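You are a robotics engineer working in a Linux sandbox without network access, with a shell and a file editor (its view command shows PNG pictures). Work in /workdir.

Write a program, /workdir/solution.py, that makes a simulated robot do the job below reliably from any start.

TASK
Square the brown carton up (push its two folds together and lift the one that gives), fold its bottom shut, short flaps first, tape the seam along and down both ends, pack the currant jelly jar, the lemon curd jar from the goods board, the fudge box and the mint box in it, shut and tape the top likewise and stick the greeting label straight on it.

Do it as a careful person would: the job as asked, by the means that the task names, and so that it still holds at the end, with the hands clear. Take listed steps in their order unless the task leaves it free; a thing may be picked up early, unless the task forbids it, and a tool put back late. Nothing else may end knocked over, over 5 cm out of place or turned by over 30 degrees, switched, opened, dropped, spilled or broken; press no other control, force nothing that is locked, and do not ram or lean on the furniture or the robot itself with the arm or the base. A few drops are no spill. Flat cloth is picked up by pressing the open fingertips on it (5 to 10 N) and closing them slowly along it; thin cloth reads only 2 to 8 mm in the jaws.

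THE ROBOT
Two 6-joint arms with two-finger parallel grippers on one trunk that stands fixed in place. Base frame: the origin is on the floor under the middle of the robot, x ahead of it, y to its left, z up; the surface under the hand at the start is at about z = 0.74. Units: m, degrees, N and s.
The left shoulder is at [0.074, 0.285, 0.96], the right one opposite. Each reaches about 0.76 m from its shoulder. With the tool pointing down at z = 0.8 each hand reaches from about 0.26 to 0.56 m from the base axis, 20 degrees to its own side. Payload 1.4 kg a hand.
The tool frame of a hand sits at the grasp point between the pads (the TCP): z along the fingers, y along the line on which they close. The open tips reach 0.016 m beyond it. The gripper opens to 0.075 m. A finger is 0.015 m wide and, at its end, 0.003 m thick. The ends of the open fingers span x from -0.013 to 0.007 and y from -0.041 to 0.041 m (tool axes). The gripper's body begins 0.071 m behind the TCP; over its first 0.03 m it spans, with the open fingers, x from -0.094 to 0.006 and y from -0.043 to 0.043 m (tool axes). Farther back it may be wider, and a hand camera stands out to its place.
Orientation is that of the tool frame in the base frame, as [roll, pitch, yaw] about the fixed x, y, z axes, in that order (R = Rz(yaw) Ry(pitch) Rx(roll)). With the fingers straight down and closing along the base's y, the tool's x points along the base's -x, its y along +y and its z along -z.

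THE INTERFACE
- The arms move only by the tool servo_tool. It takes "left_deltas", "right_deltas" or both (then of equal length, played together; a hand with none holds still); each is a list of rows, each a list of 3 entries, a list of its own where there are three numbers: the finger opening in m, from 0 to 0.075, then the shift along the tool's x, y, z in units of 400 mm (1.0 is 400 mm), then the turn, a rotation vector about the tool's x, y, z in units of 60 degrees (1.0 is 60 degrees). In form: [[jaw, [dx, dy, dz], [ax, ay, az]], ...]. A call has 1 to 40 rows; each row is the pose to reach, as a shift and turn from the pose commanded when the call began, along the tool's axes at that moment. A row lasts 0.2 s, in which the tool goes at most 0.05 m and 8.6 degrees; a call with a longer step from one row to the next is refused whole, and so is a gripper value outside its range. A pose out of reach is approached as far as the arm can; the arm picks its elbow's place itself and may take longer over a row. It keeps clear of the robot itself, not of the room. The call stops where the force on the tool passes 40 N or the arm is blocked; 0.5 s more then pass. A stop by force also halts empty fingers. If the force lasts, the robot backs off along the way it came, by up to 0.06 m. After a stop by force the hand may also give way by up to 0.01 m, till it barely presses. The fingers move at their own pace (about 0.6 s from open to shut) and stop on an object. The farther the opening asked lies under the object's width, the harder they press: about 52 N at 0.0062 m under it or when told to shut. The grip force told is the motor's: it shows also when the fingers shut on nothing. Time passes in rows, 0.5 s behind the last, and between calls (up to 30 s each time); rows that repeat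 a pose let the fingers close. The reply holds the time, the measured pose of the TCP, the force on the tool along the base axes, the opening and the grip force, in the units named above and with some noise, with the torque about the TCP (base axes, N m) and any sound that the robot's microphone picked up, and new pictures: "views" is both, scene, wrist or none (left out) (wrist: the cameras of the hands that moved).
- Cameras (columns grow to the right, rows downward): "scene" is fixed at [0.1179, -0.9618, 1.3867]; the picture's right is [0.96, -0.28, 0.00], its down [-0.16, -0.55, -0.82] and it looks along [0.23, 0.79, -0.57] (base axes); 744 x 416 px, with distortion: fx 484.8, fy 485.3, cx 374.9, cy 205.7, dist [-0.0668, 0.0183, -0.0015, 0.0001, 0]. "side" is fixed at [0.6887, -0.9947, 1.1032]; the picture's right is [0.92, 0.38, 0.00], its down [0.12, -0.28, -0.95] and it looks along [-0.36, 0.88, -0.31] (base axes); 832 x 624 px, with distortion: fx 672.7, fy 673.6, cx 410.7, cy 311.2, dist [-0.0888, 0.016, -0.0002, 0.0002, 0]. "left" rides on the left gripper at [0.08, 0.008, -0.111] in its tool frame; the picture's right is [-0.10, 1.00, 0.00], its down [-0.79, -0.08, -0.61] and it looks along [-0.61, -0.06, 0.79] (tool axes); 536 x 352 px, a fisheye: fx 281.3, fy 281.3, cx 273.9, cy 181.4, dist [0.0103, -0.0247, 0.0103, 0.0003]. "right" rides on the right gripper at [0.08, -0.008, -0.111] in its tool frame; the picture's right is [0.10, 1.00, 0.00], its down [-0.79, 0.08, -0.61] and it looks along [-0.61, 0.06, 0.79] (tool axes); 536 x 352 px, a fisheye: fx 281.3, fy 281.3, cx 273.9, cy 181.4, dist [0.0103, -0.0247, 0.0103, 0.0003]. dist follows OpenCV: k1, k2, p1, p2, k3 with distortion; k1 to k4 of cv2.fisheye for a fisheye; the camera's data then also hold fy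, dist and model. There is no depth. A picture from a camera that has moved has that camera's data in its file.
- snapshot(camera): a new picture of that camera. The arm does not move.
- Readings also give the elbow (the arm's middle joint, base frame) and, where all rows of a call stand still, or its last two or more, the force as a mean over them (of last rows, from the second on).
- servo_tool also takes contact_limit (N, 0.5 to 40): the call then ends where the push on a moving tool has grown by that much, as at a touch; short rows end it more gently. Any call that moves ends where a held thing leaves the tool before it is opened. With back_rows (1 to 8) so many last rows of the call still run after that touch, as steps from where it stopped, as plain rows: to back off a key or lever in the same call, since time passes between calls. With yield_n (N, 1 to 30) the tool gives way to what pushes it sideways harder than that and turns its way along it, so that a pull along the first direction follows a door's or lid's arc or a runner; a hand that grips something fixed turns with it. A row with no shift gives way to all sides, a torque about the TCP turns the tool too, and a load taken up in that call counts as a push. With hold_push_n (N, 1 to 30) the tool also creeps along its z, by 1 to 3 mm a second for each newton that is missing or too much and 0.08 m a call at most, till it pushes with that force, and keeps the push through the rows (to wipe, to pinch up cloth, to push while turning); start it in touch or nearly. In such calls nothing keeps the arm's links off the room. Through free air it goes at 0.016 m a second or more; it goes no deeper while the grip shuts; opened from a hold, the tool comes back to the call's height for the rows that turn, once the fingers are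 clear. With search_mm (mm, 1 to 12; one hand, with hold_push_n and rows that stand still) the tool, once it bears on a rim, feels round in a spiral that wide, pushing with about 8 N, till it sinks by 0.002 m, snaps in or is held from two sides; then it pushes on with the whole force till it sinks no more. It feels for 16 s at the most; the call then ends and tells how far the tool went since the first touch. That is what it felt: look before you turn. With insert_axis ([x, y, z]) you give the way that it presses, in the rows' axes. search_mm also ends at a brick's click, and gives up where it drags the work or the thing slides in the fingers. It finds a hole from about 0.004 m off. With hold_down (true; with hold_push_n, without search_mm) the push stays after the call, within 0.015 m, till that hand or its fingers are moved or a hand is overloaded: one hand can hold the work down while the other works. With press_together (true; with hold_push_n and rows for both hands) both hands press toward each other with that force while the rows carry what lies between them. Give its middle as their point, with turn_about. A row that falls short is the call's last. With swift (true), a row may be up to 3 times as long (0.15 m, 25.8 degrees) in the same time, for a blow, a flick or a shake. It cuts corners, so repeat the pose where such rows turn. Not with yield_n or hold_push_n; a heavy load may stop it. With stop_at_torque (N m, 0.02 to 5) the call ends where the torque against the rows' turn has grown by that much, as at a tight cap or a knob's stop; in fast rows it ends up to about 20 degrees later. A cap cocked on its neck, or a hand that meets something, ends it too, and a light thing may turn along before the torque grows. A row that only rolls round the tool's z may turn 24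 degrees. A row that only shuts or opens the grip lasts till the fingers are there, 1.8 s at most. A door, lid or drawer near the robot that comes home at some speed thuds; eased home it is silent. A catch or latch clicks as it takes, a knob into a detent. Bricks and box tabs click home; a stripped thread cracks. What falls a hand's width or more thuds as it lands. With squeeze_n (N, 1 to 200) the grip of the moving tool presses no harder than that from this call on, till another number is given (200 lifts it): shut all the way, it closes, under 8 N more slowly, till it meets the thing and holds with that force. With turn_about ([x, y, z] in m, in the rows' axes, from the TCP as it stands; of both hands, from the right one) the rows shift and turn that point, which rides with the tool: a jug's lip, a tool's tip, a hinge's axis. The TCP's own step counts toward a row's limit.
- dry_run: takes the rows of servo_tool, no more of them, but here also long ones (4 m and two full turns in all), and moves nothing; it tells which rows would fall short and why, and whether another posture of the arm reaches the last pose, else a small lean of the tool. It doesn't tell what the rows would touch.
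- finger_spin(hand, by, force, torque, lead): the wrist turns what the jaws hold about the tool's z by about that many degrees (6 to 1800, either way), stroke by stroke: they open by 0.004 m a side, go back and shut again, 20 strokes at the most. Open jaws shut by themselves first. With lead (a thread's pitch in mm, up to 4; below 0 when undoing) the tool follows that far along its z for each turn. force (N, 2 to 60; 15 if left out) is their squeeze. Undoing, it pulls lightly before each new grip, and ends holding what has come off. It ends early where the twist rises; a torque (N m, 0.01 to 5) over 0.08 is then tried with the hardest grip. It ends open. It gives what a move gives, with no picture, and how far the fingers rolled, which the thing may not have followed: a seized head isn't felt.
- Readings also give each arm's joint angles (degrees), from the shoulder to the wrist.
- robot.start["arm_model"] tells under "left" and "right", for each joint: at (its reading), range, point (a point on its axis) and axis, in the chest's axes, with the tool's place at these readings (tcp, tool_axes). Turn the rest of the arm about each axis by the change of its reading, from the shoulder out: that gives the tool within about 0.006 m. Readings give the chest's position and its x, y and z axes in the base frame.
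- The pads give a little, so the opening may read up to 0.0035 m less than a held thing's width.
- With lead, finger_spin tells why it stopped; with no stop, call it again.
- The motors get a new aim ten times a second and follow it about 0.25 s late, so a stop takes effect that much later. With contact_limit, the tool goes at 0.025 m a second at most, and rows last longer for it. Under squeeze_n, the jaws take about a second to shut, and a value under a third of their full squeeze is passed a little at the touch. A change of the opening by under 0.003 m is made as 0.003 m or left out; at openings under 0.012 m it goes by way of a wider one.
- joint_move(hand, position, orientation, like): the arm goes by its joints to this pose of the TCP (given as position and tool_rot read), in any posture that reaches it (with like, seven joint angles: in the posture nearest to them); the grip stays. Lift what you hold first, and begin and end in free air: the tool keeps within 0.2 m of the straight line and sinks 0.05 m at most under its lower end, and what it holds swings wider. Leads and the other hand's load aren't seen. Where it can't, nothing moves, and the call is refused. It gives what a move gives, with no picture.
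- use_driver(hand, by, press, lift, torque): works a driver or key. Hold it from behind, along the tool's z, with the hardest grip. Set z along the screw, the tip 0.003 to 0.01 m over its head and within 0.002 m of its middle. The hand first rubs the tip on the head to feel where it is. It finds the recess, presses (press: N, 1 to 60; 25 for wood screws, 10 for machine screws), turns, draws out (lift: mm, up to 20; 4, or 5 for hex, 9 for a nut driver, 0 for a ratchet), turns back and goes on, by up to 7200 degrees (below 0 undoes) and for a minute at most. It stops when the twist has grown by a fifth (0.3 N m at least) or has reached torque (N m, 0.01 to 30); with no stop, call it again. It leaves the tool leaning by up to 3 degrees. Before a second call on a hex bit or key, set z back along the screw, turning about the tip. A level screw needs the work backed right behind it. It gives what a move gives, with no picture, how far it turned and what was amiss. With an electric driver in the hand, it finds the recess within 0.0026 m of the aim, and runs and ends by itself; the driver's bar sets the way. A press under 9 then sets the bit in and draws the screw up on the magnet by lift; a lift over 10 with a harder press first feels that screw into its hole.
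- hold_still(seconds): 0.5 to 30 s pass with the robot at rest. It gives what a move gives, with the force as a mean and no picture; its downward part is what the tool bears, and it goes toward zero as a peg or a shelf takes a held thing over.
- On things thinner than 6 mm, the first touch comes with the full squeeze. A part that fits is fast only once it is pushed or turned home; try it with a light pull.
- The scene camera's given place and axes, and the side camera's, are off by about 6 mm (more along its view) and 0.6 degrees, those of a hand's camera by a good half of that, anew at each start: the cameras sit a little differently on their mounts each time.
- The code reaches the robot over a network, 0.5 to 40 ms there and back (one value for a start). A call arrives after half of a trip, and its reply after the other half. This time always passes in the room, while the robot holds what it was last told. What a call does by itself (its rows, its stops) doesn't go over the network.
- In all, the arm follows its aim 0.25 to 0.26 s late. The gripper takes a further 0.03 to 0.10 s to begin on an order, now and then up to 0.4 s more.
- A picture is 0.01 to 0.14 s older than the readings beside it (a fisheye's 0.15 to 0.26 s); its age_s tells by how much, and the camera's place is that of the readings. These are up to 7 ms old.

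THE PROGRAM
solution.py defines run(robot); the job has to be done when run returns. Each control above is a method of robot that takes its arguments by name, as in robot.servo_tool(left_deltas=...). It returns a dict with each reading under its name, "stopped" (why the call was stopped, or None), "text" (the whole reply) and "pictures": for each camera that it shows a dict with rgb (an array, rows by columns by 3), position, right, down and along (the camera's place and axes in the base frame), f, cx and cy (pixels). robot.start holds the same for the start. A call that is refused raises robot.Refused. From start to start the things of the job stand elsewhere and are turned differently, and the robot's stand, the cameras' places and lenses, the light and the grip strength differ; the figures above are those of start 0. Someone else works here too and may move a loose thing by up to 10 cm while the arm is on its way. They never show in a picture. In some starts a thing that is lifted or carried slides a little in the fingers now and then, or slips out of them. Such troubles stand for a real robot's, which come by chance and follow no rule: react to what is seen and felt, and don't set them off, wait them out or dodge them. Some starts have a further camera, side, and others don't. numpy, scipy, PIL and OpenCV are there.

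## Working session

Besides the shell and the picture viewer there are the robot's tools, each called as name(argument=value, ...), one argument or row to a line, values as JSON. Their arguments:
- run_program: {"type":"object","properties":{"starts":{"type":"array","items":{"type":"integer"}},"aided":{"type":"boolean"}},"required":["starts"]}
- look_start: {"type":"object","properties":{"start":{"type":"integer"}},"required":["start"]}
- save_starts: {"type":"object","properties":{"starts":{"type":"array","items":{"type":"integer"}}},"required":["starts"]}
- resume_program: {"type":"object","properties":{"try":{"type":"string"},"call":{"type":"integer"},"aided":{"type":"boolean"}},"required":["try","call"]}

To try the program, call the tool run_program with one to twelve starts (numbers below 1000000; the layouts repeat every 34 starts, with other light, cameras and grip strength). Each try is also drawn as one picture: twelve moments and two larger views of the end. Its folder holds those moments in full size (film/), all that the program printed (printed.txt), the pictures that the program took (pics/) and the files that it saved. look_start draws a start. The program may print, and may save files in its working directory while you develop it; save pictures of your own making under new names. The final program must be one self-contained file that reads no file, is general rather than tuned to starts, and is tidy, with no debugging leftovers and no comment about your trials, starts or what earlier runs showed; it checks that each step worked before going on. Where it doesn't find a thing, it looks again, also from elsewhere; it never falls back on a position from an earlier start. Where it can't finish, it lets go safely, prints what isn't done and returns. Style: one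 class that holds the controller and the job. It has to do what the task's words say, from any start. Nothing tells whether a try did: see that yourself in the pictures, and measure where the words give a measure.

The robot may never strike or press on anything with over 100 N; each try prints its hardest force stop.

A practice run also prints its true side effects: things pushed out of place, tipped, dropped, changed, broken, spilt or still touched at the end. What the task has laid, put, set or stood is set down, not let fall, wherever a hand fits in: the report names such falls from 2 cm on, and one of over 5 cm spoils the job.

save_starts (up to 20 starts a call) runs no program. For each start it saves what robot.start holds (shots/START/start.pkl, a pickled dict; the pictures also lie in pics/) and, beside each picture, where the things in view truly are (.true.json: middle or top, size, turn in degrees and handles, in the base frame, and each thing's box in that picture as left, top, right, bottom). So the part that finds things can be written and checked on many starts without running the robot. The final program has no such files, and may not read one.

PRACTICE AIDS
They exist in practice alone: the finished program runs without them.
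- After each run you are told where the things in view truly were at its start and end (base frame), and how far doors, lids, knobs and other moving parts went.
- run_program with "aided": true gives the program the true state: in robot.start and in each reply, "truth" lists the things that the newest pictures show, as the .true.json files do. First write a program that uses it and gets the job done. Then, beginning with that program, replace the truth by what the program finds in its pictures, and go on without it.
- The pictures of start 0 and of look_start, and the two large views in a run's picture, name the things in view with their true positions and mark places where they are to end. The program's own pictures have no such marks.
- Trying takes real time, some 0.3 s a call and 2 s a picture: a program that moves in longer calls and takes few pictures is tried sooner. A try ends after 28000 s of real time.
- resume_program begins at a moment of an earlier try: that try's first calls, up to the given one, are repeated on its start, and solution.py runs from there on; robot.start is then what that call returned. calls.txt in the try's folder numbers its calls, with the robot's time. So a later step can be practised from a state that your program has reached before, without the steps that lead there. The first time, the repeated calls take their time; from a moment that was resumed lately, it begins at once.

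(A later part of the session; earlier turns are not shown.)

```bash
cd /workdir; cat src/70_square.py; cat src/72_carry.py
```

```text
    # ------------------------------------------------------------------ squaring up

    def ground(self, frame):
        """A frame on the table at a lying carton's left fold: x toward its right fold, y toward its top."""
        fold = place(frame, self.wall("front", self.shear)[0][:3, 3] - LENGTH / 2 * EX)
        return pose(np.r_[fold[:2], TABLE], spin(2, heading(frame[:3, 0])))

    @staticmethod
    def fold_arc(ground, angles):
        """Where a fingertip meets the right fold as the right wall is raised."""
        angles = np.asarray(angles, float)
        return place(ground, [LENGTH, -0.106, 0] + WIDTH * spin(1, -angles)[..., 0]) + 0.001 * UP

    def room(self, points, but=("carton",)):
        """Least distance of points [..., point] from the things on the table."""
        others = [box for name, box in self.obstacles.items() if not name.startswith(but + ("table",))]
        return np.min([self.distance(points, box).min(-1) for box in others], 0)

    def plan_squaring(self, frame):
        """The left fingertip pins the strip of the front flap that sticks out, the right one swings the fold up."""
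        ground = self.ground(frame)
        along, lean, tilt, roll = options([0.12, 0.1, 0.08], [36, 41], np.arange(-49, 22, 7), [0, 180])
        axes = spin(1, tilt) @ spin(0, lean) @ DOWN @ spin(2, roll)
        corner = np.c_[np.where(axes[:, 2, 0] < 0, 0.006, -0.005), 0.003 * np.sign(axes[:, 1, 1]), TIP + 0 * lean]
        pins = pose(np.outer(along, EX), axes) @ pose(-corner)
        steps = np.stack([ground @ shifted(pins, [0, y, 0.007]) for y in (-0.143, -0.123)], 1)
        swept = block(ground @ pose([0.13, 0.008, 0.08]), [0.46, 0.25, 0.16])
        stretch = np.maximum(70 - np.degrees(self.solve("left", steps[:, 1])[0][:, 2]), 0)
        cost = 0.03 * (0.12 - along) + 0.00003 * np.abs(tilt) + 0.0003 * (lean - 36) + 0.00012 * stretch
        pin, pin_worth = self.choose("left", steps, cost, 0.008, jaw=0, skip=FINGERTIPS, ignore=["carton"],
                                     other=False, extra=[swept])
        lean, tilt, roll = options([8, 16, 24], np.arange(-50, 51, 10), [90, -90])
        axes = ground[:3, :3] @ spin(0, tilt) @ spin(1, lean) @ DOWN @ spin(2, roll)
        arc = self.fold_arc(ground, [2, 2, 45, 90, 133]) + np.outer([0.015, 0, 0, 0, 0], ground[:3, 0])
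        swing, swing_worth = self.stance("right", arc, axes, 0.00002 * np.abs(tilt) + 0.0001 * np.abs(lean - 16), 0.008,
                                         ignore=["carton"], other=self.solve("left", steps[pin, 1])[0])
        return SimpleNamespace(pin=pins[pin], corner=corner[pin], swing=swing, worth=min(pin_worth, swing_worth))

    def squaring_place(self):
        """The nearest place for the flat carton at which it can be squared and then picked up."""
        frame = self.at["carton"]
        x, y, yaw = options(np.arange(-0.1, 0.17, 0.02), np.arange(-0.12, 0.13, 0.02), np.arange(-135, -74, 7.5))
        turn = wrap(yaw - heading(frame[:3, 0]))
        effort = np.r_[0, 0.03 + np.hypot(x, y) + 0.0015 * np.abs(turn)]
        moves, turn = np.vstack([0 * UP, np.c_[x, y, 0 * x]]), np.r_[0, turn]
        rim = lattice(np.linspace(-0.18, 0.18, 11), [0], np.linspace(-0.128, 0.128, 9))
        overbent = lattice([1 / 3, 2 / 3, 1], np.linspace(-0.12, 0.12, 7)) @ [[-0.1, -0.11, 0], [0, 0, 1]] - 0.18 * EX
        way = [pose(frame[:3, 3] + t * moves, spin(2, t * turn) @ frame[:3, :3]) for t in (0.25, 0.5, 0.75, 1)]
        frames, first = way[-1], min(self.room(place(frame, rim)), 0.015)
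        slack = np.min([self.room(place(part, rim)) - first for part in way]
                       + [self.room(place(frames, overbent)) - 0.012, frames[:, 0, 3] - self.edge - 0.12], 0)
        rated = []
        for k in np.argsort(effort - 10 * np.minimum(slack, 0))[:150]:
            worth = min(slack[k] + 0.006, self.plan_squaring(frames[k]).worth)
            if worth > 0:
                tube, shear, self.shear = self.sheared(frames[k], SPRUNG), self.shear, SPRUNG
                worth = min(worth, self.plan_carry(tube, self.work_places("bottom")).worth)
                self.shear = shear
            if worth > (0.004 if k else 0.001):
                return frames[k]
            rated.append((worth - 0.01 * effort[k], k))
        return frames[max(rated)[1]]

    def drag(self, target):
        """Slide the flat carton toward a frame under two pressing fingertips, turning it by 45 degrees at most."""
        frame = self.at["carton"]
        share = 45 / max(45, abs(wrap(heading(target[:3, 0]) - heading(frame[:3, 0]))))
        frames = [blend(frame, target, t) for t in np.linspace(0, share, 4)]
        spots = lattice(np.arange(-0.15, 0.16, 0.03), [-0.004], np.arange(-0.09, 0.1, 0.03))
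        ways = np.stack([place(f, spots) for f in frames], 1)
        strain = {h: (np.abs(np.linalg.norm((ways - self.base[h])[..., :2], axis=-1) - 0.42).max(1) ** 2
                      + np.maximum(0.33 - ways[..., 0].min(1), 0)) for h in HANDS}
        apart = (ways[:, None, :, 1] - ways[None, :, :, 1]).min(-1)
        chosen = np.argmin(strain["left"][:, None] + strain["right"] + np.maximum(0.17 - apart, 0))
        ways, tools, other = dict(zip(HANDS, ways[list(divmod(chosen, len(spots)))])), {}, False
        for hand in HANDS:
            axes, _ = self.stance(hand, ways[hand], cost=0.02 * STANCES[:, 2, 2], ignore=["carton"], other=other)
            tools[hand] = tip_at(ways[hand], axes)
            other = self.solve(hand, tools[hand])[0]
        self.make_way("left", tools["left"])
        for hand in HANDS:
            self.go(hand, shifted(tools[hand][0], 0.015 * UP), 0)
        self.line(*(tools[h][0] for h in HANDS), speed=0.02)
        self.lean(left=-7 * UP, right=-7 * UP)
        push = {h: [2.5 * unit(ways[h][k + 1] - ways[h][k] + 1e-9) - 7 * UP for k in (0, 1, 2, 2)] for h in HANDS}
        self.line(*(tools[h][1:] for h in HANDS), speed=0.04, push=push)
        self.lean(left=0 * UP, right=0 * UP)
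        self.line(*(shifted(self.aimed(h), 0.04 * UP) for h in HANDS))
        self.inspect(frames[-1])

    def pin_and_swing(self, lift):
        """Open the lying carton past square, so that its creases set; give up where it slips or does not give."""
        frame = self.at["carton"]
        plan, ground, start = self.plan_squaring(frame), self.ground(frame), 90 - self.shear
        right, top = ground[:3, 0], ground[:3, 1]

        def pin(y, z):
            return ground @ shifted(plan.pin, [0, y, z + lift])

        def fold(angles, away=0.0):
            return tip_at(self.fold_arc(ground, angles) + away * unit(2 * right + UP), plan.swing)

        self.make_way("right", fold(start))
        self.go("right", shifted(fold(start, 0.025), 0.03 * UP), 0)
        self.go("left", pin(-0.143, 0.022), 0)
        self.line(left=pin(-0.14, 0.007), speed=0.03)
        self.settle("left", within=0.001)
        self.line(left=pin(-0.118, 0.008), speed=0.02, hold=1)
        self.bearing["left"] = plan.corner
        self.line(left=pin(-0.118, 0.005 - lift), speed=0.02, push={"left": -3 * UP})
        pinning = 1.5 * top - 12 * UP
        self.lean(left=pinning)
        seen, fit = self.size_up([self.snap(h) for h in HANDS], shifted(frame, 0.003 * top), 0.01)
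        if fit > SURE:
            frame, ground = seen, self.ground(seen)
        self.line(right=shifted(fold(start), 0.012 * right), speed=0.04)
        self.settle("right")
        self.line(right=fold(start), speed=0.02)
        reached = start
        for angle in [start] + [a for a in (10, 20, 35, 55, 75, 95, 115, 133) if a > start + 4]:
            out, onward = (ground[:3, :3] @ spin(1, -angle)).T[[0, 2]]
            force = (np.interp(angle, [0, 90, 110], [-7, -3, 0]) * out
                     + np.interp(angle, [2, 20, 90], [0, 4, 3]) * onward)
            went = self.line([self.aimed("left")], [fold(angle)], speed=0.06, hold=3 if angle == start else 1,
                             push={"right": force, "left": pinning - (force @ right) * (right + 0.2 * top)})
            if not went or np.linalg.norm(self.miss("right")) > 0.03 or self.miss("right") @ out < -0.013:
                break
            reached = angle
        if reached > 90:
            self.robot.hold_still(seconds=SETTING_TIME)
        back = np.linspace(reached, max(reached - 48, start), 4)[1:]
        self.line(right=fold(back), speed=0.08, push={"right": [0 * UP] * 3})
        self.line(right=fold(back[-1], 0.04))
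        self.lean(left=0 * UP)
        self.line(left=shifted(self.aimed("left"), 0.02 * UP - 0.015 * top), speed=0.05)
        self.bearing["left"] = TIP * UP
        shear = min(self.shear, 148 - reached)
        frame, self.shear = self.sheared(frame, shear), shear
        self.inspect(frame, slack=21)

    def square(self):
        """Open the flat carton into a tube, pinning it a little higher or lower each time that it fails."""
        lifts = [0, -0.002, 0.002, -0.004]
        while self.shear >= 28:
            if not lifts:
                raise RuntimeError("the carton does not open")
            for stroke in range(5 if self.shear > 80 else 0):
                target = self.squaring_place()
                if np.abs(target - self.at["carton"]).max() < 0.001:
                    break
                self.drag(target)
            self.pin_and_swing(lifts.pop(0))

    # ------------------------------------------------------------------ carrying the empty carton

    def work_places(self, end, taping=False):
        """Frames of the standing carton, that end up, at which both arms can work on it, and what each costs."""
        xy = WORK_PLACE[end] + lattice(np.arange(-0.06, 0.061, 0.01), np.arange(-0.2, 0.13, 0.01))
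        x, y = (xy - WORK_PLACE[end]).T
        yaws = WORK_HEADING[end] + 105 * y
        spots = pose(np.insert(xy, 2, TABLE + 0.02, 1), spin(2, yaws))
        needed = np.vstack([lattice([-0.15, 0.15], np.linspace(-0.09, 0.09, 7), [0.02]),
                            lattice(np.linspace(-0.11, 0.11, 7), [-0.15, 0.1], [-0.015])])
        room = self.room(place(spots, needed), ("carton", "tape gun") + self.packed)
        cramped = np.minimum(x, 0) * (end == "top")
        awkward = np.hypot(2 * x - 0.6 * np.minimum(y, 0) * (end == "bottom"), y - cramped)
        best = np.argmin(awkward + 8 * (np.maximum(0.02 - room, 0) + np.maximum(self.edge + 0.115 - xy[:, 0], 0)))
        centre = np.r_[xy[best], TABLE + (RIM if end == "bottom" else SHUT)]
        yaw = yaws[best] + 300 * cramped[best] * (not taping)
        return [(pose(centre, spin(2, yaw + turn + half) @ spin(0, 90 - 90 * ENDS[end])), 0.0002 * abs(turn))
                for turn in (0, -10, 10, 25, 45, -30, 65, -55, 90) for half in (0, 180)]

    def flap_grips(self, side, reach=(0.052,), slants=np.arange(-70, 71, 10)):
        """Tool poses, in a flap's frame, that take it by its faces, and the choices that they stand for."""
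        half = self.wall(side, 0)[1] / 2 - 0.02
        choice = options(np.linspace(-half, half, 7), reach, slants, [0, 180])
        along, reach, slant, roll = choice
        return tip_at(np.c_[along, 0 * along, reach], spin(1, slant) @ DOWN @ spin(2, roll)), choice

    def plan_carry(self, frame, targets):
        """How to take the carton by a flap and set it down at the best of some frames with their costs."""
        plates, plans = self.plates(self.shear, self.bends).values(), []
        for side in (side for side in HINGE if self.bends["bottom", side] < 30):
            grips, (along, _, slant, _) = self.flap_grips(side, [0.05])
            flap, later = (self.flap("bottom", side, self.bends["bottom", side], shear)
                           for shear in (self.shear, min(self.shear, RELAXED)))
            fit = np.minimum(self.fitting(flap @ grips, plates, 0.04), 0.01)
            grips, along, fit = grips[fit > 0.003], along[fit > 0.003], fit[fit > 0.003]
            rim = place(frame @ flap, FLAP * UP)
            swivels = [0] if abs((frame @ flap)[2, 0]) < 0.8 else [0, -12, 12, -24, 24]
            swung = pose(rim, spin(2, swivels)) @ pose(-rim) @ frame
            taken, grips = (swung[:, None] @ flap @ grips).reshape(-1, 4, 4), later @ grips
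            steps = np.stack([backed(taken, 0.045), taken, shifted(taken, 0.04 * UP)], 1)
            cramped = np.maximum(0.01 - self.room(place(swung, self.outline(plates, 0.03)[0])), 0)
            cost = ((0.00012 + cramped)[:, None] * np.abs(swivels)[:, None] + 0.05 * np.abs(along)).ravel()
            for hand in HANDS:
                ends = np.array([[at @ grips, shifted(at @ grips, 0.02 * UP)] for at, _ in targets])
                ease = np.minimum(self.solve(hand, ends)[1].min(1), 10) * 0.001
                prices = np.array([price for _, price in targets])
                goal = np.argmax(ease - prices[:, None] - (ease < 0.003), 0)
                enough = np.minimum(fit, 2 * ease[goal, np.arange(len(grips))])
                total = cost + np.tile(prices[goal], len(swivels))
                best, worth = self.choose(hand, steps, total, np.tile(enough, len(swivels)), jaw=0.05,
                                          ignore=["carton"], other=False)
                swivel, k = swivels[best // len(grips)], best % len(grips)
                plans.append(SimpleNamespace(hand=hand, side=side, tool=taken[best], grip=grips[k], swivel=swivel,
                                             target=targets[goal[k]][0], worth=worth, merit=worth - total[best]))
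        return max(plans, key=lambda plan: plan.merit)

    def off_flap(self, hand, tool, end, side):
        """The nearest pose, along the fingers or toward the rim, at which a hand is clear of a flap."""
        flap = self.obstacles[f"carton {end} {side}"]
        ways = unit(np.outer([0, 1, 2, 3], flap.frame[:3, 2]) - np.outer([3, 2, 1, 0], tool[:3, 2]))
        shifts = (np.arange(0.03, 0.1, 0.008)[:, None, None] * ways).reshape(-1, 3)
        tools = pose(tool[:3, 3] + shifts, tool[:3, :3])
        off = np.minimum(self.fitting(tools, [flap], 0), 0.012)
        best, _ = self.choose(hand, tools[:, None], 0.05 * np.linalg.norm(shifts, axis=1), off, jaw=0.03, other=False)
        return tools[best]

    def take_flap(self, hand, tool, end, side, jaw):
        """Grip a flap by its faces; where the fingers shut on something else, let go and say False."""
        near = self.off_flap(hand, tool, end, side)
        self.go(hand, near, jaw)
        self.settle(hand)
        if self.line(**{hand: tool}, speed=0.05):
            self.settle(hand, within=0.004, tries=1)
            if jaw > 0.04:
                self.grip(hand, 0, squeeze_n=20)
            if 0.0013 < self.grip(hand, 0, squeeze_n=200) < 0.005:
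                return True
        self.leave(hand, jaw, near)
        return False

    def grasp(self, hand, tool, width, squeeze, back):
        """Move an open hand on to a pose and shut it; where it does not hold that width, draw back and say False."""
        jaw = self.jaw[hand]
        if self.line(**{hand: tool}, speed=0.06):
            self.settle(hand, within=0.003, tries=1)
            if np.linalg.norm(self.miss(hand)) < 0.009 and abs(self.grip(hand, 0, squeeze_n=squeeze) - width) < 0.005:
                return True
        self.leave(hand, jaw, backed(tool, back))
        return False

    def leave(self, hand, jaw, clear):
        """Open the fingers and draw them away to a pose."""
        self.load[hand], self.bearing[hand] = None, TIP * UP
        self.grip(hand, jaw, push={hand: 0 * UP})
        self.line(**{hand: clear}, speed=0.08)

    def carry(self, targets):
        """Take the empty carton by a flap and stand it at one of some frames."""
        frame = self.at["carton"]
        plan = self.plan_carry(frame, targets)
        hand, goal, relaxed = plan.hand, plan.target @ plan.grip, min(self.shear, RELAXED)
        self.rest(MATE[hand])
        if not self.take_flap(hand, plan.tool, "bottom", plan.side, 0.06 if plan.swivel else 0.04):
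            return self.inspect(frame, slack=14)
        corners = lattice([-0.095, 0, 0.095], [-0.066, 0, 0.066], [-0.115, -0.04, 0.04, 0.115])
        self.take("carton", hand, inverse(plan.grip), 0.1, np.c_[corners, 0 * corners[:, 0] + 0.012])
        self.line(**{hand: shifted(plan.tool, 0.04 * UP)}, speed=0.05)
        self.go(hand, shifted(goal, 0.02 * UP), speed=0.15)
        self.settle(hand, within=0.004, tries=1)
        self.line(**{hand: goal}, speed=0.03)
        self.shear = relaxed
        self.note("carton", plan.target)
        self.load[hand] = None
        self.leave(hand, 0.035, self.off_flap(hand, goal, "bottom", plan.side))
        self.inspect(plan.target, slack=14)

    def take(self, name, hand, in_hand, mass, balls, centre=(0, 0, 0)):
        """Record that a hand bears a thing: its frame in the tool's, its mass and balls that cover it."""
        self.forget(name)
        balls = np.c_[place(in_hand, balls[:, :3]), balls[:, 3]]
        self.load[hand] = SimpleNamespace(name=name, frame=in_hand, mass=mass, centre=place(in_hand, centre),
                                          balls=balls, width=self.width(hand))

    def bring(self, end, within=0.02, degrees=3.5, taping=False):
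        """Stand the carton, that end up, where both arms can work on it, its x axis to the left."""
        for attempt in range(6):
            targets = self.work_places(end, taping)
            frame, best, leeway = self.at["carton"], targets[0][0], 1 + attempt / 4
            if (frame[2, 2] * ENDS[end] > 0.9 and np.linalg.norm(frame[:2, 3] - best[:2, 3]) < within * leeway
                    and abs(wrap(heading(frame[:3, 0]) - heading(best[:3, 0]), 180)) < degrees * leeway):
                break
            if max(self.bends["bottom", side] for side in HINGE) > GRIPPED:
                self.shove(best)
            else:
                self.carry(targets)
        else:
            raise RuntimeError("the carton cannot be stood where it is to be worked on")
        if frame[:3, 0] @ best[:3, 0] < 0:
            self.bends = {(e, OPPOSITE[side]): bend for (e, side), bend in self.bends.items()}
            self.note("carton", frame @ pose(matrix=spin(2, 180)))
```

```bash
cd /workdir; awk 'length>120' src/*.py; cat solution.py
```

```text
import sys;sys.path.insert(0,'/workdir/dev')
from trial import *
def run(robot): trial(robot)
```

run_program(
  starts=[85,87,88,89],
  aided=true,
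)

```text
start 85: the program ran to its end; ended at 1458 s after 669 calls; force stops 0; side effects: none; picture: runs/093_start85/film.png
truly, at the start (base frame, m): brown carton middle [0.399, -0.242, 0.742], turned -120.0 degrees; currant jelly jar middle [0.366, -0.009, 0.784], turned 118.0 degrees; brown carton inside top [0.36, -0.22, 0.818], turned -120.0 degrees; lemon curd jar middle [0.323, 0.07, 0.784], turned 118.0 degrees; fudge box middle [0.449, 0.036, 0.769], turned 118.0 degrees; mint box middle [0.407, 0.115, 0.769], turned 118.0 degrees; greeting label middle [0.587, 0.047, 0.815], turned -89.0 degrees; brown carton left bottom flap middle [0.34, -0.174, 0.748], turned to 0.0 degrees (shut 90.0, open 0.0); brown carton front bottom flap middle [0.322, -0.199, 0.742], turned to 0.0 degrees (shut 90.0, open 0.0); brown carton back bottom flap middle [0.248, -0.329, 0.751], turned to 0.0 degrees (shut 90.0, open 0.0); brown carton left wall middle [0.414, -0.216, 0.748], turned to 2.0 degrees (shut 90.0, open 0.0); brown carton back wall middle [0.325, -0.373, 0.751], turned to 178.0 degrees (shut 90.0, open 0.0); brown carton right bottom flap middle [0.236, -0.357, 0.744], turned to -0.0 degrees (shut 90.0, open 0.0); brown carton right wall middle [0.31, -0.399, 0.744], turned to 2.0 degrees (shut 90.0, open 0.0); brown carton left top flap middle [0.488, -0.258, 0.748], turned to 0.0 degrees (shut 90.0, open 0.0); brown carton front top flap middle [0.476, -0.286, 0.742], turned to 0.0 degrees (shut 90.0, open 0.0)
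truly, at the end (base frame, m): brown carton middle [0.373, -0.256, 0.792], turned 126.0 degrees; currant jelly jar middle [0.472, -0.267, 0.783], turned 132.0 degrees; brown carton inside top [0.435, -0.211, 0.748], turned 126.0 degrees; lemon curd jar middle [0.403, -0.239, 0.781], turned 41.0 degrees; fudge box middle [0.427, -0.133, 0.768], turned -144.0 degrees; mint box middle [0.376, -0.178, 0.768], turned 38.0 degrees; greeting label middle [0.409, -0.233, 0.845], turned -144.0 degrees; brown carton front top flap middle [0.403, -0.234, 0.843], turned to 90.1 degrees (shut 90.0, open 0.0); brown carton left top flap middle [0.474, -0.266, 0.839], turned to 89.8 degrees (shut 90.0, open 0.0); red tape gun middle [0.509, -0.597, 0.769], turned -7.0 degrees; brown carton left wall middle [0.497, -0.296, 0.792], turned to 89.2 degrees (shut 90.0, open 0.0); brown carton left bottom flap middle [0.474, -0.266, 0.745], turned to 89.7 degrees (shut 90.0, open 0.0); brown carton front bottom flap middle [0.403, -0.234, 0.742], turned to 90.0 degrees (shut 90.0, open 0.0); brown carton back top flap middle [0.465, -0.187, 0.843], turned to 89.9 degrees (shut 90.0, open 0.0); brown carton right top flap middle [0.394, -0.154, 0.839], turned to 89.8 degrees (shut 90.0, open 0.0); brown carton back bottom flap middle [0.465, -0.187, 0.742], turned to 90.0 degrees (shut 90.0, open 0.0)
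truly, parts that move: brown carton left bottom flap turns from 90 (shut) to 0 (open) degrees: 0 at the start, -4.8 to 130.9 on the way, 89.7 at the end; brown carton front bottom flap turns from 90 (shut) to 0 (open) degrees: 0 at the start, -0.7 to 90.3 on the way, 90 at the end; brown carton back bottom flap turns from 90 (shut) to 0 (open) degrees: 0 at the start, -1.1 to 90.3 on the way, 90 at the end; brown carton left wall turns from 90 (shut) to 0 (open) degrees: 2 at the start, 2 to 135 on the way, 89.2 at the end; brown carton back wall turns from 90 (shut) to 0 (open) degrees: 178 at the start, 45 to 178 on the way, 90.8 at the end; brown carton right bottom flap turns from 90 (shut) to 0 (open) degrees: -0 at the start, -0.2 to 134.4 on the way, 89.7 at the end; brown carton right wall turns from 90 (shut) to 0 (open) degrees: 2 at the start, 2 to 135 on the way, 89.2 at the end; brown carton left top flap turns from 90 (shut) to 0 (open) degrees: 0 at the start, 0 to 105.9 on the way, 89.8 at the end
[29] 36s flat [366 -304 746] -120 err [4 3 -0] [-0 0 0] shear 88/88 fit 0.00 
[41] 88s drag(2) [404 -324 746] -112 err [5 3 -0] [-0 -0 0] shear 88/88 fit 0.62 
[70] 149s pin_and_swing(2) [437 -251 818] -114 err [5 5 -0] [-0 0 -0] shear -2/-2 fit 0.66 
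[86] 192s carry(2) [423 -213 867] 132 err [6 4 1] [0 -0 -0] shear 2/2 fit 0.85 
[192] 449s gauge n396 hub [-0 1 -2] turn 1.0 roller [-0 1 -3] truth centre[-4 1 6] handle[-130 -23 34]
[225] 500s gauge n396 hub [-0 1 2] turn -1.0 roller [-0 1 3] truth centre[-4 1 4] handle[-130 -24 35]
[254] 554s gauge n396 hub [-0 -1 -2] turn 1.0 roller [-0 -1 -3] truth centre[-4 0 5] handle[-131 -23 35]
[264] 579s tape(2) [427 -212 867] 133 err [6 4 1] [0 -0 0] shear 2/1 fit 0.57 bl90/90 br90/90 bf90/90 bb90/90
[275] 602s shove(2) [435 -206 867] 118 err [5 4 1] [0 -0 0] shear 2/1 fit 0.54 bl90/90 br90/90 bf90/90 bb90/90
[287] 637s turn_over(2) [470 -188 818] 119 err [5 4 -0] [0 -0 0] shear 2/1 fit 0.61 
[297] 669s turn_over(2) [499 -174 793] 119 err [3 4 0] [-0 0 0] shear 2/1 fit 0.61 
[308] 696s shove(2) [438 -207 793] 126 err [4 4 0] [-0 0 1] shear 2/1 fit 0.58 
[311] 705s confirm currant jelly jar 1 fit 0.26 NO err[56 17] 0
[314] 708s confirm currant jelly jar 1 fit 0.23 NO err[56 17] 0
[316] 711s confirm currant jelly jar 2 fit 0.22 NO err[56 17] 0
[316] 711s found currant jelly jar [311 -22] err [-2 -1] 0
[318] 714s confirm currant jelly jar 1 fit 0.51 NO err[-2 -1] 0
[321] 717s found currant jelly jar [308 -17] err [-5 4] 0
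[339] 755s found currant jelly jar [476 -264] err [5 3] 0
[362] 803s found lemon curd jar [406 -235] err [2 7] 0
[400] 893s found fudge box [429 -129] err [4 5] 0
[440] 977s found mint box [379 -174] err [3 4] 0
[604] 1350s tape(2) [439 -207 793] 127 err [4 4 1] [0 -0 0] shear 0/1 fit 0.57 tl90/90 tr90/90 tf90/90 tb90/90
[667] 1454s found tape gun [553 -589] err [10 5] 1

start 87: the program ran to its end; ended at 1819 s after 853 calls; force stops 0; side effects: none; picture: runs/093_start87/film.png
truly, at the start (base frame, m): brown carton middle [0.402, -0.176, 0.742], turned -106.0 degrees; currant jelly jar middle [0.423, 0.147, 0.784], turned -76.0 degrees; brown carton inside top [0.359, -0.164, 0.818], turned -106.0 degrees; lemon curd jar middle [0.446, 0.06, 0.784], turned -76.0 degrees; fudge box middle [0.331, 0.123, 0.769], turned -76.0 degrees; mint box middle [0.354, 0.036, 0.769], turned -76.0 degrees; greeting label middle [0.629, 0.114, 0.815], turned -91.0 degrees; brown carton left bottom flap middle [0.328, -0.125, 0.748], turned to 0.0 degrees (shut 90.0, open 0.0); brown carton front bottom flap middle [0.317, -0.153, 0.742], turned to 0.0 degrees (shut 90.0, open 0.0); brown carton left wall middle [0.41, -0.147, 0.748], turned to 2.0 degrees (shut 90.0, open 0.0); brown carton back bottom flap middle [0.276, -0.297, 0.751], turned to 0.0 degrees (shut 90.0, open 0.0); brown carton back wall middle [0.362, -0.321, 0.751], turned to 178.0 degrees (shut 90.0, open 0.0); brown carton left top flap middle [0.492, -0.17, 0.748], turned to 0.0 degrees (shut 90.0, open 0.0); brown carton right bottom flap middle [0.272, -0.327, 0.744], turned to -0.0 degrees (shut 90.0, open 0.0); brown carton front top flap middle [0.488, -0.2, 0.742],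 turned to 0.0 degrees (shut 90.0, open 0.0); brown carton right wall middle [0.354, -0.35, 0.744], turned to 2.0 degrees (shut 90.0, open 0.0)
truly, at the end (base frame, m): brown carton middle [0.383, -0.245, 0.792], turned 131.0 degrees; currant jelly jar middle [0.482, -0.254, 0.783], turned 16.0 degrees; brown carton inside top [0.44, -0.195, 0.748], turned 131.0 degrees; lemon curd jar middle [0.41, -0.229, 0.781], turned 177.0 degrees; fudge box middle [0.429, -0.12, 0.768], turned 41.0 degrees; mint box middle [0.378, -0.169, 0.768], turned -138.0 degrees; greeting label middle [0.419, -0.216, 0.845], turned -139.0 degrees; brown carton front top flap middle [0.411, -0.22, 0.843], turned to 90.1 degrees (shut 90.0, open 0.0); red tape gun middle [0.539, -0.52, 0.769], turned 2.0 degrees; brown carton left top flap middle [0.486, -0.246, 0.839], turned to 89.8 degrees (shut 90.0, open 0.0); brown carton left wall middle [0.511, -0.275, 0.792], turned to 89.9 degrees (shut 90.0, open 0.0); brown carton front bottom flap middle [0.411, -0.22, 0.742], turned to 90.0 degrees (shut 90.0, open 0.0); brown carton left bottom flap middle [0.486, -0.246, 0.745], turned to 89.7 degrees (shut 90.0, open 0.0); brown carton back top flap middle [0.469, -0.169, 0.843], turned to 89.9 degrees (shut 90.0, open 0.0); brown carton right top flap middle [0.395, -0.143, 0.839], turned to 89.8 degrees (shut 90.0, open 0.0); brown carton back bottom flap middle [0.469, -0.169, 0.742], turned to 90.0 degrees (shut 90.0, open 0.0)
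truly, parts that move: brown carton left bottom flap turns from 90 (shut) to 0 (open) degrees: 0 at the start, -5 to 131.2 on the way, 89.7 at the end; brown carton front bottom flap turns from 90 (shut) to 0 (open) degrees: 0 at the start, -0.8 to 90.3 on the way, 90 at the end; brown carton left wall turns from 90 (shut) to 0 (open) degrees: 2 at the start, 2 to 135 on the way, 89.9 at the end; brown carton back bottom flap turns from 90 (shut) to 0 (open) degrees: 0 at the start, -1.6 to 90.3 on the way, 90 at the end; brown carton back wall turns from 90 (shut) to 0 (open) degrees: 178 at the start, 45 to 178 on the way, 90.1 at the end; brown carton left top flap turns from 90 (shut) to 0 (open) degrees: 0 at the start, -0.1 to 106.8 on the way, 89.8 at the end; brown carton right bottom flap turns from 90 (shut) to 0 (open) degrees: -0 at the start, -0 to 132.2 on the way, 89.7 at the end; brown carton front top flap turns from 90 (shut) to 0 (open) degrees: 0 at the start, -0.5 to 90.3 on the way, 90.1 at the end
7] 131 err [6 -1 1] [0 -0 0] shear 1/0 fit 0.73 bl84/87 br84/87 bf51/48 bb44/48
[320] 676s tape(2) [433 -199 867] 131 err [7 -1 1] [0 -0 1] shear 1/0 fit 0.59 bl90/90 br90/90 bf90/90 bb90/90
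[330] 704s shove(2) [443 -198 867] 116 err [6 -1 1] [-0 -0 -0] shear 1/0 fit 0.46 bl90/90 br90/90 bf90/90 bb90/90
[342] 740s turn_over(2) [474 -182 818] 116 err [6 -0 -0] [0 0 -0] shear 1/0 fit 0.74 
[354] 765s turn_over(2) [500 -168 818] 115 err [6 0 -0] [0 -0 -0] shear 1/0 fit 0.76 
[365] 796s turn_over(2) [552 -142 793] 116 err [5 -1 0] [-0 0 -1] shear 1/0 fit 0.58 
[377] 832s shove(2) [448 -197 793] 131 err [5 -1 0] [-0 0 -0] shear 1/0 fit 0.56 
[396] 870s confirm currant jelly jar 1 fit 0.12 NO err[-56 17] 0
[399] 873s confirm currant jelly jar 1 fit 0.21 NO err[-56 17] 0
[401] 878s confirm currant jelly jar 2 fit 0.15 NO err[-56 17] 0
[401] 878s found currant jelly jar [330 -67] err [5 0] 0
[418] 916s found currant jelly jar [488 -256] err [5 -1] 0
[441] 966s found lemon curd jar [417 -232] err [3 1] 0
[481] 1054s found fudge box [438 -120] err [7 1] 0
[507] 1109s found mint box [384 -168] err [4 1] 0
[606] 1352s tack:2030 l[417 -162 887] e[3 -3 6] o7/1 r1 w26.2 STOP None
[606] 1352s TROUBLE taping its top RuntimeError('the flaps do not go down') ['<lambda>:2399', 'tape:2092', 'tack:2032']
[622] 1381s recover(2) [447 -195 793] 130 err [6 0 1] [-0 -0 -0] shear -1/0 fit 0.81 tl84/86 tr84/86 tf45/45 tb44/43
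[636] 1414s TROUBLE taping its top RuntimeError('the flaps do not go down') ['<lambda>:2399', 'tape:2092', 'tack:2032']
[652] 1442s recover(2) [446 -195 793] 131 err [5 1 1] [0 -0 0] shear -1/0 fit 0.78 tl84/86 tr84/86 tf45/45 tb45/44
[665] 1473s TROUBLE taping its top RuntimeError('the flaps do not go down') ['<lambda>:2399', 'tape:2092', 'tack:2032']
[681] 1501s recover(2) [446 -194 793] 131 err [5 1 1] [-0 0 -1] shear -1/0 fit 0.77 tl84/86 tr84/86 tf45/45 tb46/44
[692] 1528s TROUBLE taping its top RuntimeError('the flaps do not go down') ['<lambda>:2399', 'tape:2092', 'tack:2032']
[708] 1556s recover(2) [446 -194 793] 131 err [5 0 1] [-0 -0 -1] shear -1/0 fit 0.82 tl84/86 tr84/87 tf45/45 tb46/45
[734] 1612s gauge n355 hub [-1 1 -2] turn 1.0 roller [-1 1 -3] truth centre[-5 -3 1] handle[-131 -27 29]
[754] 1642s gauge n355 hub [1 0 2] turn -1.0 roller [1 0 3] truth centre[-5 -3 0] handle[-132 -28 30]
[792] 1716s tape(2) [447 -196 793] 131 err [6 -1 1] [0 -0 -0] shear -1/0 fit 0.48 tl90/90 tr90/90 tf90/90 tb90/90
[851] 1815s found tape gun [581 -510] err [9 2] 1

start 88: the program ran to its end; ended at 970 s after 435 calls; force stops 0; side effects: none; picture: runs/093_start88/film.png
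truly, at the start (base frame, m): brown carton middle [0.349, -0.16, 0.742], turned -65.0 degrees; currant jelly jar middle [0.35, 0.041, 0.784], turned 173.0 degrees; brown carton inside top [0.309, -0.179, 0.818], turned -65.0 degrees; lemon curd jar middle [0.261, 0.053, 0.784], turned 173.0 degrees; fudge box middle [0.362, 0.136, 0.769], turned 173.0 degrees; mint box middle [0.273, 0.147, 0.769], turned 173.0 degrees; greeting label middle [0.515, 0.081, 0.815], turned -65.0 degrees; goods board middle [0.311, 0.094, 0.744], turned 173.0 degrees; brown carton left wall middle [0.336, -0.132, 0.748], turned to 2.0 degrees (shut 90.0, open 0.0); brown carton left bottom flap middle [0.26, -0.169, 0.748], turned to 0.0 degrees (shut 90.0, open 0.0); brown carton front bottom flap middle [0.269, -0.198, 0.742], turned to 0.0 degrees (shut 90.0, open 0.0); brown carton left top flap middle [0.413, -0.096, 0.748], turned to 0.0 degrees (shut 90.0, open 0.0); brown carton front top flap middle [0.43, -0.121, 0.742], turned to 0.0 degrees (shut 90.0, open 0.0); brown carton back wall middle [0.413, -0.295, 0.751], turned to 178.0 degrees (shut 90.0, open 0.0); label feeder middle [0.538, 0.092, 0.777], turned -65.0 degrees; brown carton back bottom flap middle [0.333, -0.333, 0.751], turned to 0.0 degrees (shut 90.0, open 0.0)
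truly, at the end (base frame, m): brown carton middle [0.451, -0.297, 0.866], turned 120.0 degrees; currant jelly jar middle [0.35, 0.041, 0.784], turned 173.0 degrees; brown carton inside top [0.385, -0.336, 0.911], turned 120.0 degrees; lemon curd jar middle [0.261, 0.053, 0.784], turned 173.0 degrees; fudge box middle [0.362, 0.136, 0.769], turned 173.0 degrees; mint box middle [0.273, 0.147, 0.769], turned 173.0 degrees; greeting label middle [0.515, 0.081, 0.815], turned -65.0 degrees; brown carton right bottom flap middle [0.35, -0.276, 0.913], turned to 90.0 degrees (shut 90.0, open 0.0); brown carton back bottom flap middle [0.351, -0.355, 0.917], turned to 89.9 degrees (shut 90.0, open 0.0); brown carton right wall middle [0.33, -0.243, 0.866], turned to 89.8 degrees (shut 90.0, open 0.0); brown carton front bottom flap middle [0.418, -0.316, 0.917], turned to 90.3 degrees (shut 90.0, open 0.0); brown carton back wall middle [0.318, -0.374, 0.866], turned to 90.2 degrees (shut 90.0, open 0.0); brown carton left bottom flap middle [0.419, -0.395, 0.913], turned to 90.0 degrees (shut 90.0, open 0.0); brown carton right top flap middle [0.331, -0.243, 0.781], turned to -0.1 degrees (shut 90.0, open 0.0); brown carton left wall middle [0.439, -0.428, 0.866], turned to 89.8 degrees (shut 90.0, open 0.0); brown carton back top flap middle [0.319, -0.374, 0.778], turned to 0.8 degrees (shut 90.0, open 0.0)
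truly, parts that move: brown carton left wall turns from 90 (shut) to 0 (open) degrees: 2 at the start, 2 to 134.8 on the way, 89.8 at the end; brown carton left bottom flap turns from 90 (shut) to 0 (open) degrees: 0 at the start, -4.6 to 130.6 on the way, 90 at the end; brown carton front bottom flap turns from 90 (shut) to 0 (open) degrees: 0 at the start, -0.2 to 90.3 on the way, 90.3 at the end; brown carton left top flap turns from 90 (shut) to 0 (open) degrees: 0 at the start, 0 to 1.4 on the way, 1.1 at the end; brown carton front top flap turns from 90 (shut) to 0 (open) degrees: 0 at the start, -0.9 to 1.3 on the way, 0.5 at the end; brown carton back wall turns from 90 (shut) to 0 (open) degrees: 178 at the start, 45.2 to 178 on the way, 90.2 at the end; brown carton back bottom flap turns from 90 (shut) to 0 (open) degrees: 0 at the start, -1.1 to 90.3 on the way, 89.9 at the end; brown carton right bottom flap turns from 90 (shut) to 0 (open) degrees: -0 at the start, -2 to 131.8 on the way, 90 at the end
2) [384 -334 867] 121 err [-1 2 1] [0 -0 1] shear 0/0 fit 0.65 bl90/90 br90/90 bf90/90 bb90/90
[355] 787s TROUBLE turning it over RuntimeError('the arms cannot hold the carton by its walls') ['turn_over:2189', 'shove:2161', 'pinch:2129', 'feasible:627']
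[365] 807s recover(2) [383 -334 867] 121 err [-1 1 1] [0 -0 0] shear 0/0 fit 0.52 bl90/90 br90/90 bf90/90 bb90/90
[365] 807s TROUBLE turning it over RuntimeError('the arms cannot hold the carton by its walls') ['turn_over:2189', 'shove:2161', 'pinch:2129', 'feasible:627']
[375] 830s recover(2) [383 -334 867] 121 err [-1 1 1] [0 -0 0] shear 0/0 fit 0.53 bl90/90 br90/90 bf90/90 bb90/90
[375] 830s TROUBLE turning it over RuntimeError('the arms cannot hold the carton by its walls') ['turn_over:2189', 'shove:2161', 'pinch:2129', 'feasible:627']
[385] 854s recover(2) [383 -334 867] 121 err [-2 1 1] [0 -0 0] shear 0/0 fit 0.57 bl90/90 br90/90 bf90/90 bb90/90
[385] 854s TROUBLE turning it over RuntimeError('the arms cannot hold the carton by its walls') ['turn_over:2189', 'shove:2161', 'pinch:2129', 'feasible:627']
[395] 877s recover(2) [383 -333 867] 121 err [-1 2 1] [0 -0 1] shear 0/0 fit 0.56 bl90/90 br90/90 bf90/90 bb90/90
[395] 877s TROUBLE turning it over RuntimeError('the arms cannot hold the carton by its walls') ['turn_over:2189', 'shove:2161', 'pinch:2129', 'feasible:627']
[405] 901s recover(2) [383 -333 867] 121 err [-2 2 1] [0 -0 1] shear 0/0 fit 0.56 bl90/90 br90/90 bf90/90 bb90/90
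[405] 901s TROUBLE turning it over RuntimeError('the arms cannot hold the carton by its walls') ['turn_over:2189', 'shove:2161', 'pinch:2129', 'feasible:627']
[415] 925s recover(2) [383 -334 867] 121 err [-1 2 1] [0 -0 0] shear 0/0 fit 0.59 bl90/90 br90/90 bf90/90 bb90/90
[415] 925s TROUBLE turning it over RuntimeError('the arms cannot hold the carton by its walls') ['turn_over:2189', 'shove:2161', 'pinch:2129', 'feasible:627']
[425] 949s recover(2) [383 -333 867] 121 err [-2 2 1] [0 -0 0] shear 0/0 fit 0.61 bl90/90 br90/90 bf90/90 bb90/90
[425] 949s TROUBLE turning it over RuntimeError('the arms cannot hold the carton by its walls') ['turn_over:2189', 'shove:2161', 'pinch:2129', 'feasible:627']
[435] 970s recover(2) [383 -333 867] 121 err [-1 2 1] [0 -0 1] shear 0/0 fit 0.63 bl90/90 br90/90 bf90/90 bb90/90
[435] 970s TROUBLE turning it over RuntimeError('the arms cannot hold the carton by its walls') ['turn_over:2189', 'shove:2161', 'pinch:2129', 'feasible:627']
[435] 970s FAILED turning it over RuntimeError('given up') []

start 89: the program ran to its end; ended at 1613 s after 725 calls; force stops 0; side effects: none; picture: runs/093_start89/film.png
truly, at the start (base frame, m): brown carton middle [0.389, -0.08, 0.742], turned -75.0 degrees; currant jelly jar middle [0.38, 0.232, 0.784], turned -88.0 degrees; brown carton inside top [0.346, -0.091, 0.818], turned -75.0 degrees; lemon curd jar middle [0.383, 0.142, 0.784], turned -88.0 degrees; fudge box middle [0.285, 0.229, 0.769], turned -88.0 degrees; mint box middle [0.288, 0.139, 0.769], turned -88.0 degrees; greeting label middle [0.535, 0.188, 0.815], turned -100.0 degrees; brown carton left bottom flap middle [0.299, -0.072, 0.748], turned to 0.0 degrees (shut 90.0, open 0.0); brown carton front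 bottom flap middle [0.303, -0.103, 0.742], turned to 0.0 degrees (shut 90.0, open 0.0); brown carton left wall middle [0.381, -0.051, 0.748], turned to 2.0 degrees (shut 90.0, open 0.0); goods board middle [0.334, 0.186, 0.744], turned -88.0 degrees; brown carton back bottom flap middle [0.342, -0.247, 0.751], turned to 0.0 degrees (shut 90.0, open 0.0); brown carton left top flap middle [0.463, -0.029, 0.748], turned to 0.0 degrees (shut 90.0, open 0.0); brown carton front top flap middle [0.475, -0.057, 0.742], turned to 0.0 degrees (shut 90.0, open 0.0); brown carton back wall middle [0.427, -0.225, 0.751], turned to 178.0 degrees (shut 90.0, open 0.0); brown carton right bottom flap middle [0.353, -0.276, 0.744], turned to -0.0 degrees (shut 90.0, open 0.0)
truly, at the end (base frame, m): brown carton middle [0.328, -0.299, 0.792], turned 125.0 degrees; currant jelly jar middle [0.428, -0.314, 0.783], turned -146.0 degrees; brown carton inside top [0.391, -0.255, 0.748], turned 125.0 degrees; lemon curd jar middle [0.359, -0.281, 0.781], turned -126.0 degrees; fudge box middle [0.386, -0.173, 0.768], turned 36.0 degrees; mint box middle [0.337, -0.22, 0.768], turned 35.0 degrees; greeting label middle [0.368, -0.275, 0.845], turned -145.0 degrees; red tape gun middle [0.4, -0.425, 0.769], turned -9.0 degrees; brown carton left top flap middle [0.43, -0.311, 0.839], turned to 89.7 degrees (shut 90.0, open 0.0); brown carton front top flap middle [0.359, -0.277, 0.843], turned to 90.0 degrees (shut 90.0, open 0.0); brown carton left wall middle [0.453, -0.342, 0.792], turned to 89.8 degrees (shut 90.0, open 0.0); brown carton back top flap middle [0.422, -0.232, 0.843], turned to 90.0 degrees (shut 90.0, open 0.0); brown carton left bottom flap middle [0.43, -0.311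, 0.745], turned to 89.7 degrees (shut 90.0, open 0.0); brown carton front bottom flap middle [0.359, -0.277, 0.742], turned to 90.0 degrees (shut 90.0, open 0.0); brown carton right top flap middle [0.351, -0.199, 0.839], turned to 89.7 degrees (shut 90.0, open 0.0); goods board middle [0.335, 0.186, 0.744], turned -88.0 degrees
truly, parts that move: brown carton left bottom flap turns from 90 (shut) to 0 (open) degrees: 0 at the start, -4.8 to 131.6 on the way, 89.7 at the end; brown carton front bottom flap turns from 90 (shut) to 0 (open) degrees: 0 at the start, -0.1 to 90.3 on the way, 90 at the end; brown carton left wall turns from 90 (shut) to 0 (open) degrees: 2 at the start, 2 to 134.8 on the way, 89.8 at the end; brown carton back bottom flap turns from 90 (shut) to 0 (open) degrees: 0 at the start, -1.2 to 90.3 on the way, 90 at the end; brown carton left top flap turns from 90 (shut) to 0 (open) degrees: 0 at the start, 0 to 106.4 on the way, 89.7 at the end; brown carton front top flap turns from 90 (shut) to 0 (open) degrees: 0 at the start, 0 to 90.2 on the way, 90 at the end; brown carton back wall turns from 90 (shut) to 0 (open) degrees: 178 at the start, 45.2 to 178 on the way, 90.2 at the end; brown carton right bottom flap turns from 90 (shut) to 0 (open) degrees: -0 at the start, -1.9 to 132.9 on the way, 89.7 at the end
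[29] 36s flat [404 -151 746] -75 err [-4 2 -0] [-0 -0 0] shear 88/88 fit 0.00 
[40] 92s drag(2) [383 -140 746] -116 err [-3 -0 -0] [-0 0 0] shear 88/88 fit 0.48 
[51] 120s drag(2) [425 -164 746] -104 err [-4 -0 -0] [-0 0 0] shear 88/88 fit 0.48 
[81] 181s pin_and_swing(2) [447 -102 818] -104 err [-4 -1 -0] [-0 -0 0] shear 8/8 fit 0.58 
[95] 222s carry(2) [400 -146 867] 130 err [-5 0 1] [0 -0 -1] shear 0/0 fit 0.62 
[182] 438s shove(2) [390 -154 867] 138 err [-5 0 1] [0 0 1] shear 2/0 fit 0.48 bl84/86 br84/86 bf44/42 bb46/44
[272] 600s gauge n323 hub [-0 -1 -2] turn 1.0 roller [-0 -1 -3] truth centre[-3 2 -4] handle[-130 -22 23]
[282] 624s tape(2) [389 -154 867] 137 err [-5 0 1] [0 -0 1] shear 2/0 fit 0.47 bl90/90 br90/90 bf90/90 bb90/90
[299] 659s shove(5) [386 -195 867] 127 err [-5 -0 1] [-0 0 1] shear 2/0 fit 0.38 bl90/90 br90/90 bf90/90 bb90/90
[311] 702s turn_over(2) [411 -173 818] 127 err [-5 1 -0] [0 0 -0] shear 2/0 fit 0.44 
[329] 743s shove(5) [393 -231 818] 116 err [-5 1 -0] [0 0 0] shear 2/0 fit 0.48 
[341] 774s turn_over(2) [409 -225 793] 115 err [-5 0 0] [-0 0 -0] shear 2/0 fit 0.48 
[352] 798s shove(2) [382 -255 793] 105 err [-6 -1 0] [-0 0 -1] shear 2/0 fit 0.55 
[386] 883s found currant jelly jar [399 -323] err [-5 -0] 0
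[422] 959s found lemon curd jar [344 -271] err [-6 1] 0
[461] 1042s found fudge box [403 -177] err [-4 0] 1
[486] 1107s found mint box [344 -205] err [-5 0] -1
[579] 1342s shove(2) [386 -255 793] 126 err [-5 1 1] [-0 0 -0] shear 0/0 fit 0.68 tl84/86 tr84/86 tf44/43 tb44/43
[592] 1376s gauge n300 hub [-1 1 -2] turn 1.0 roller [-1 1 -3] truth centre[-4 5 -4] handle[-131 -21 23]
[663] 1507s tape(2) [387 -256 793] 126 err [-4 -0 0] [0 0 0] shear 0/0 fit 0.59 tl90/90 tr90/90 tf90/90 tb90/90
[723] 1609s found tape gun [433 -421] err [-1 2] 1
```

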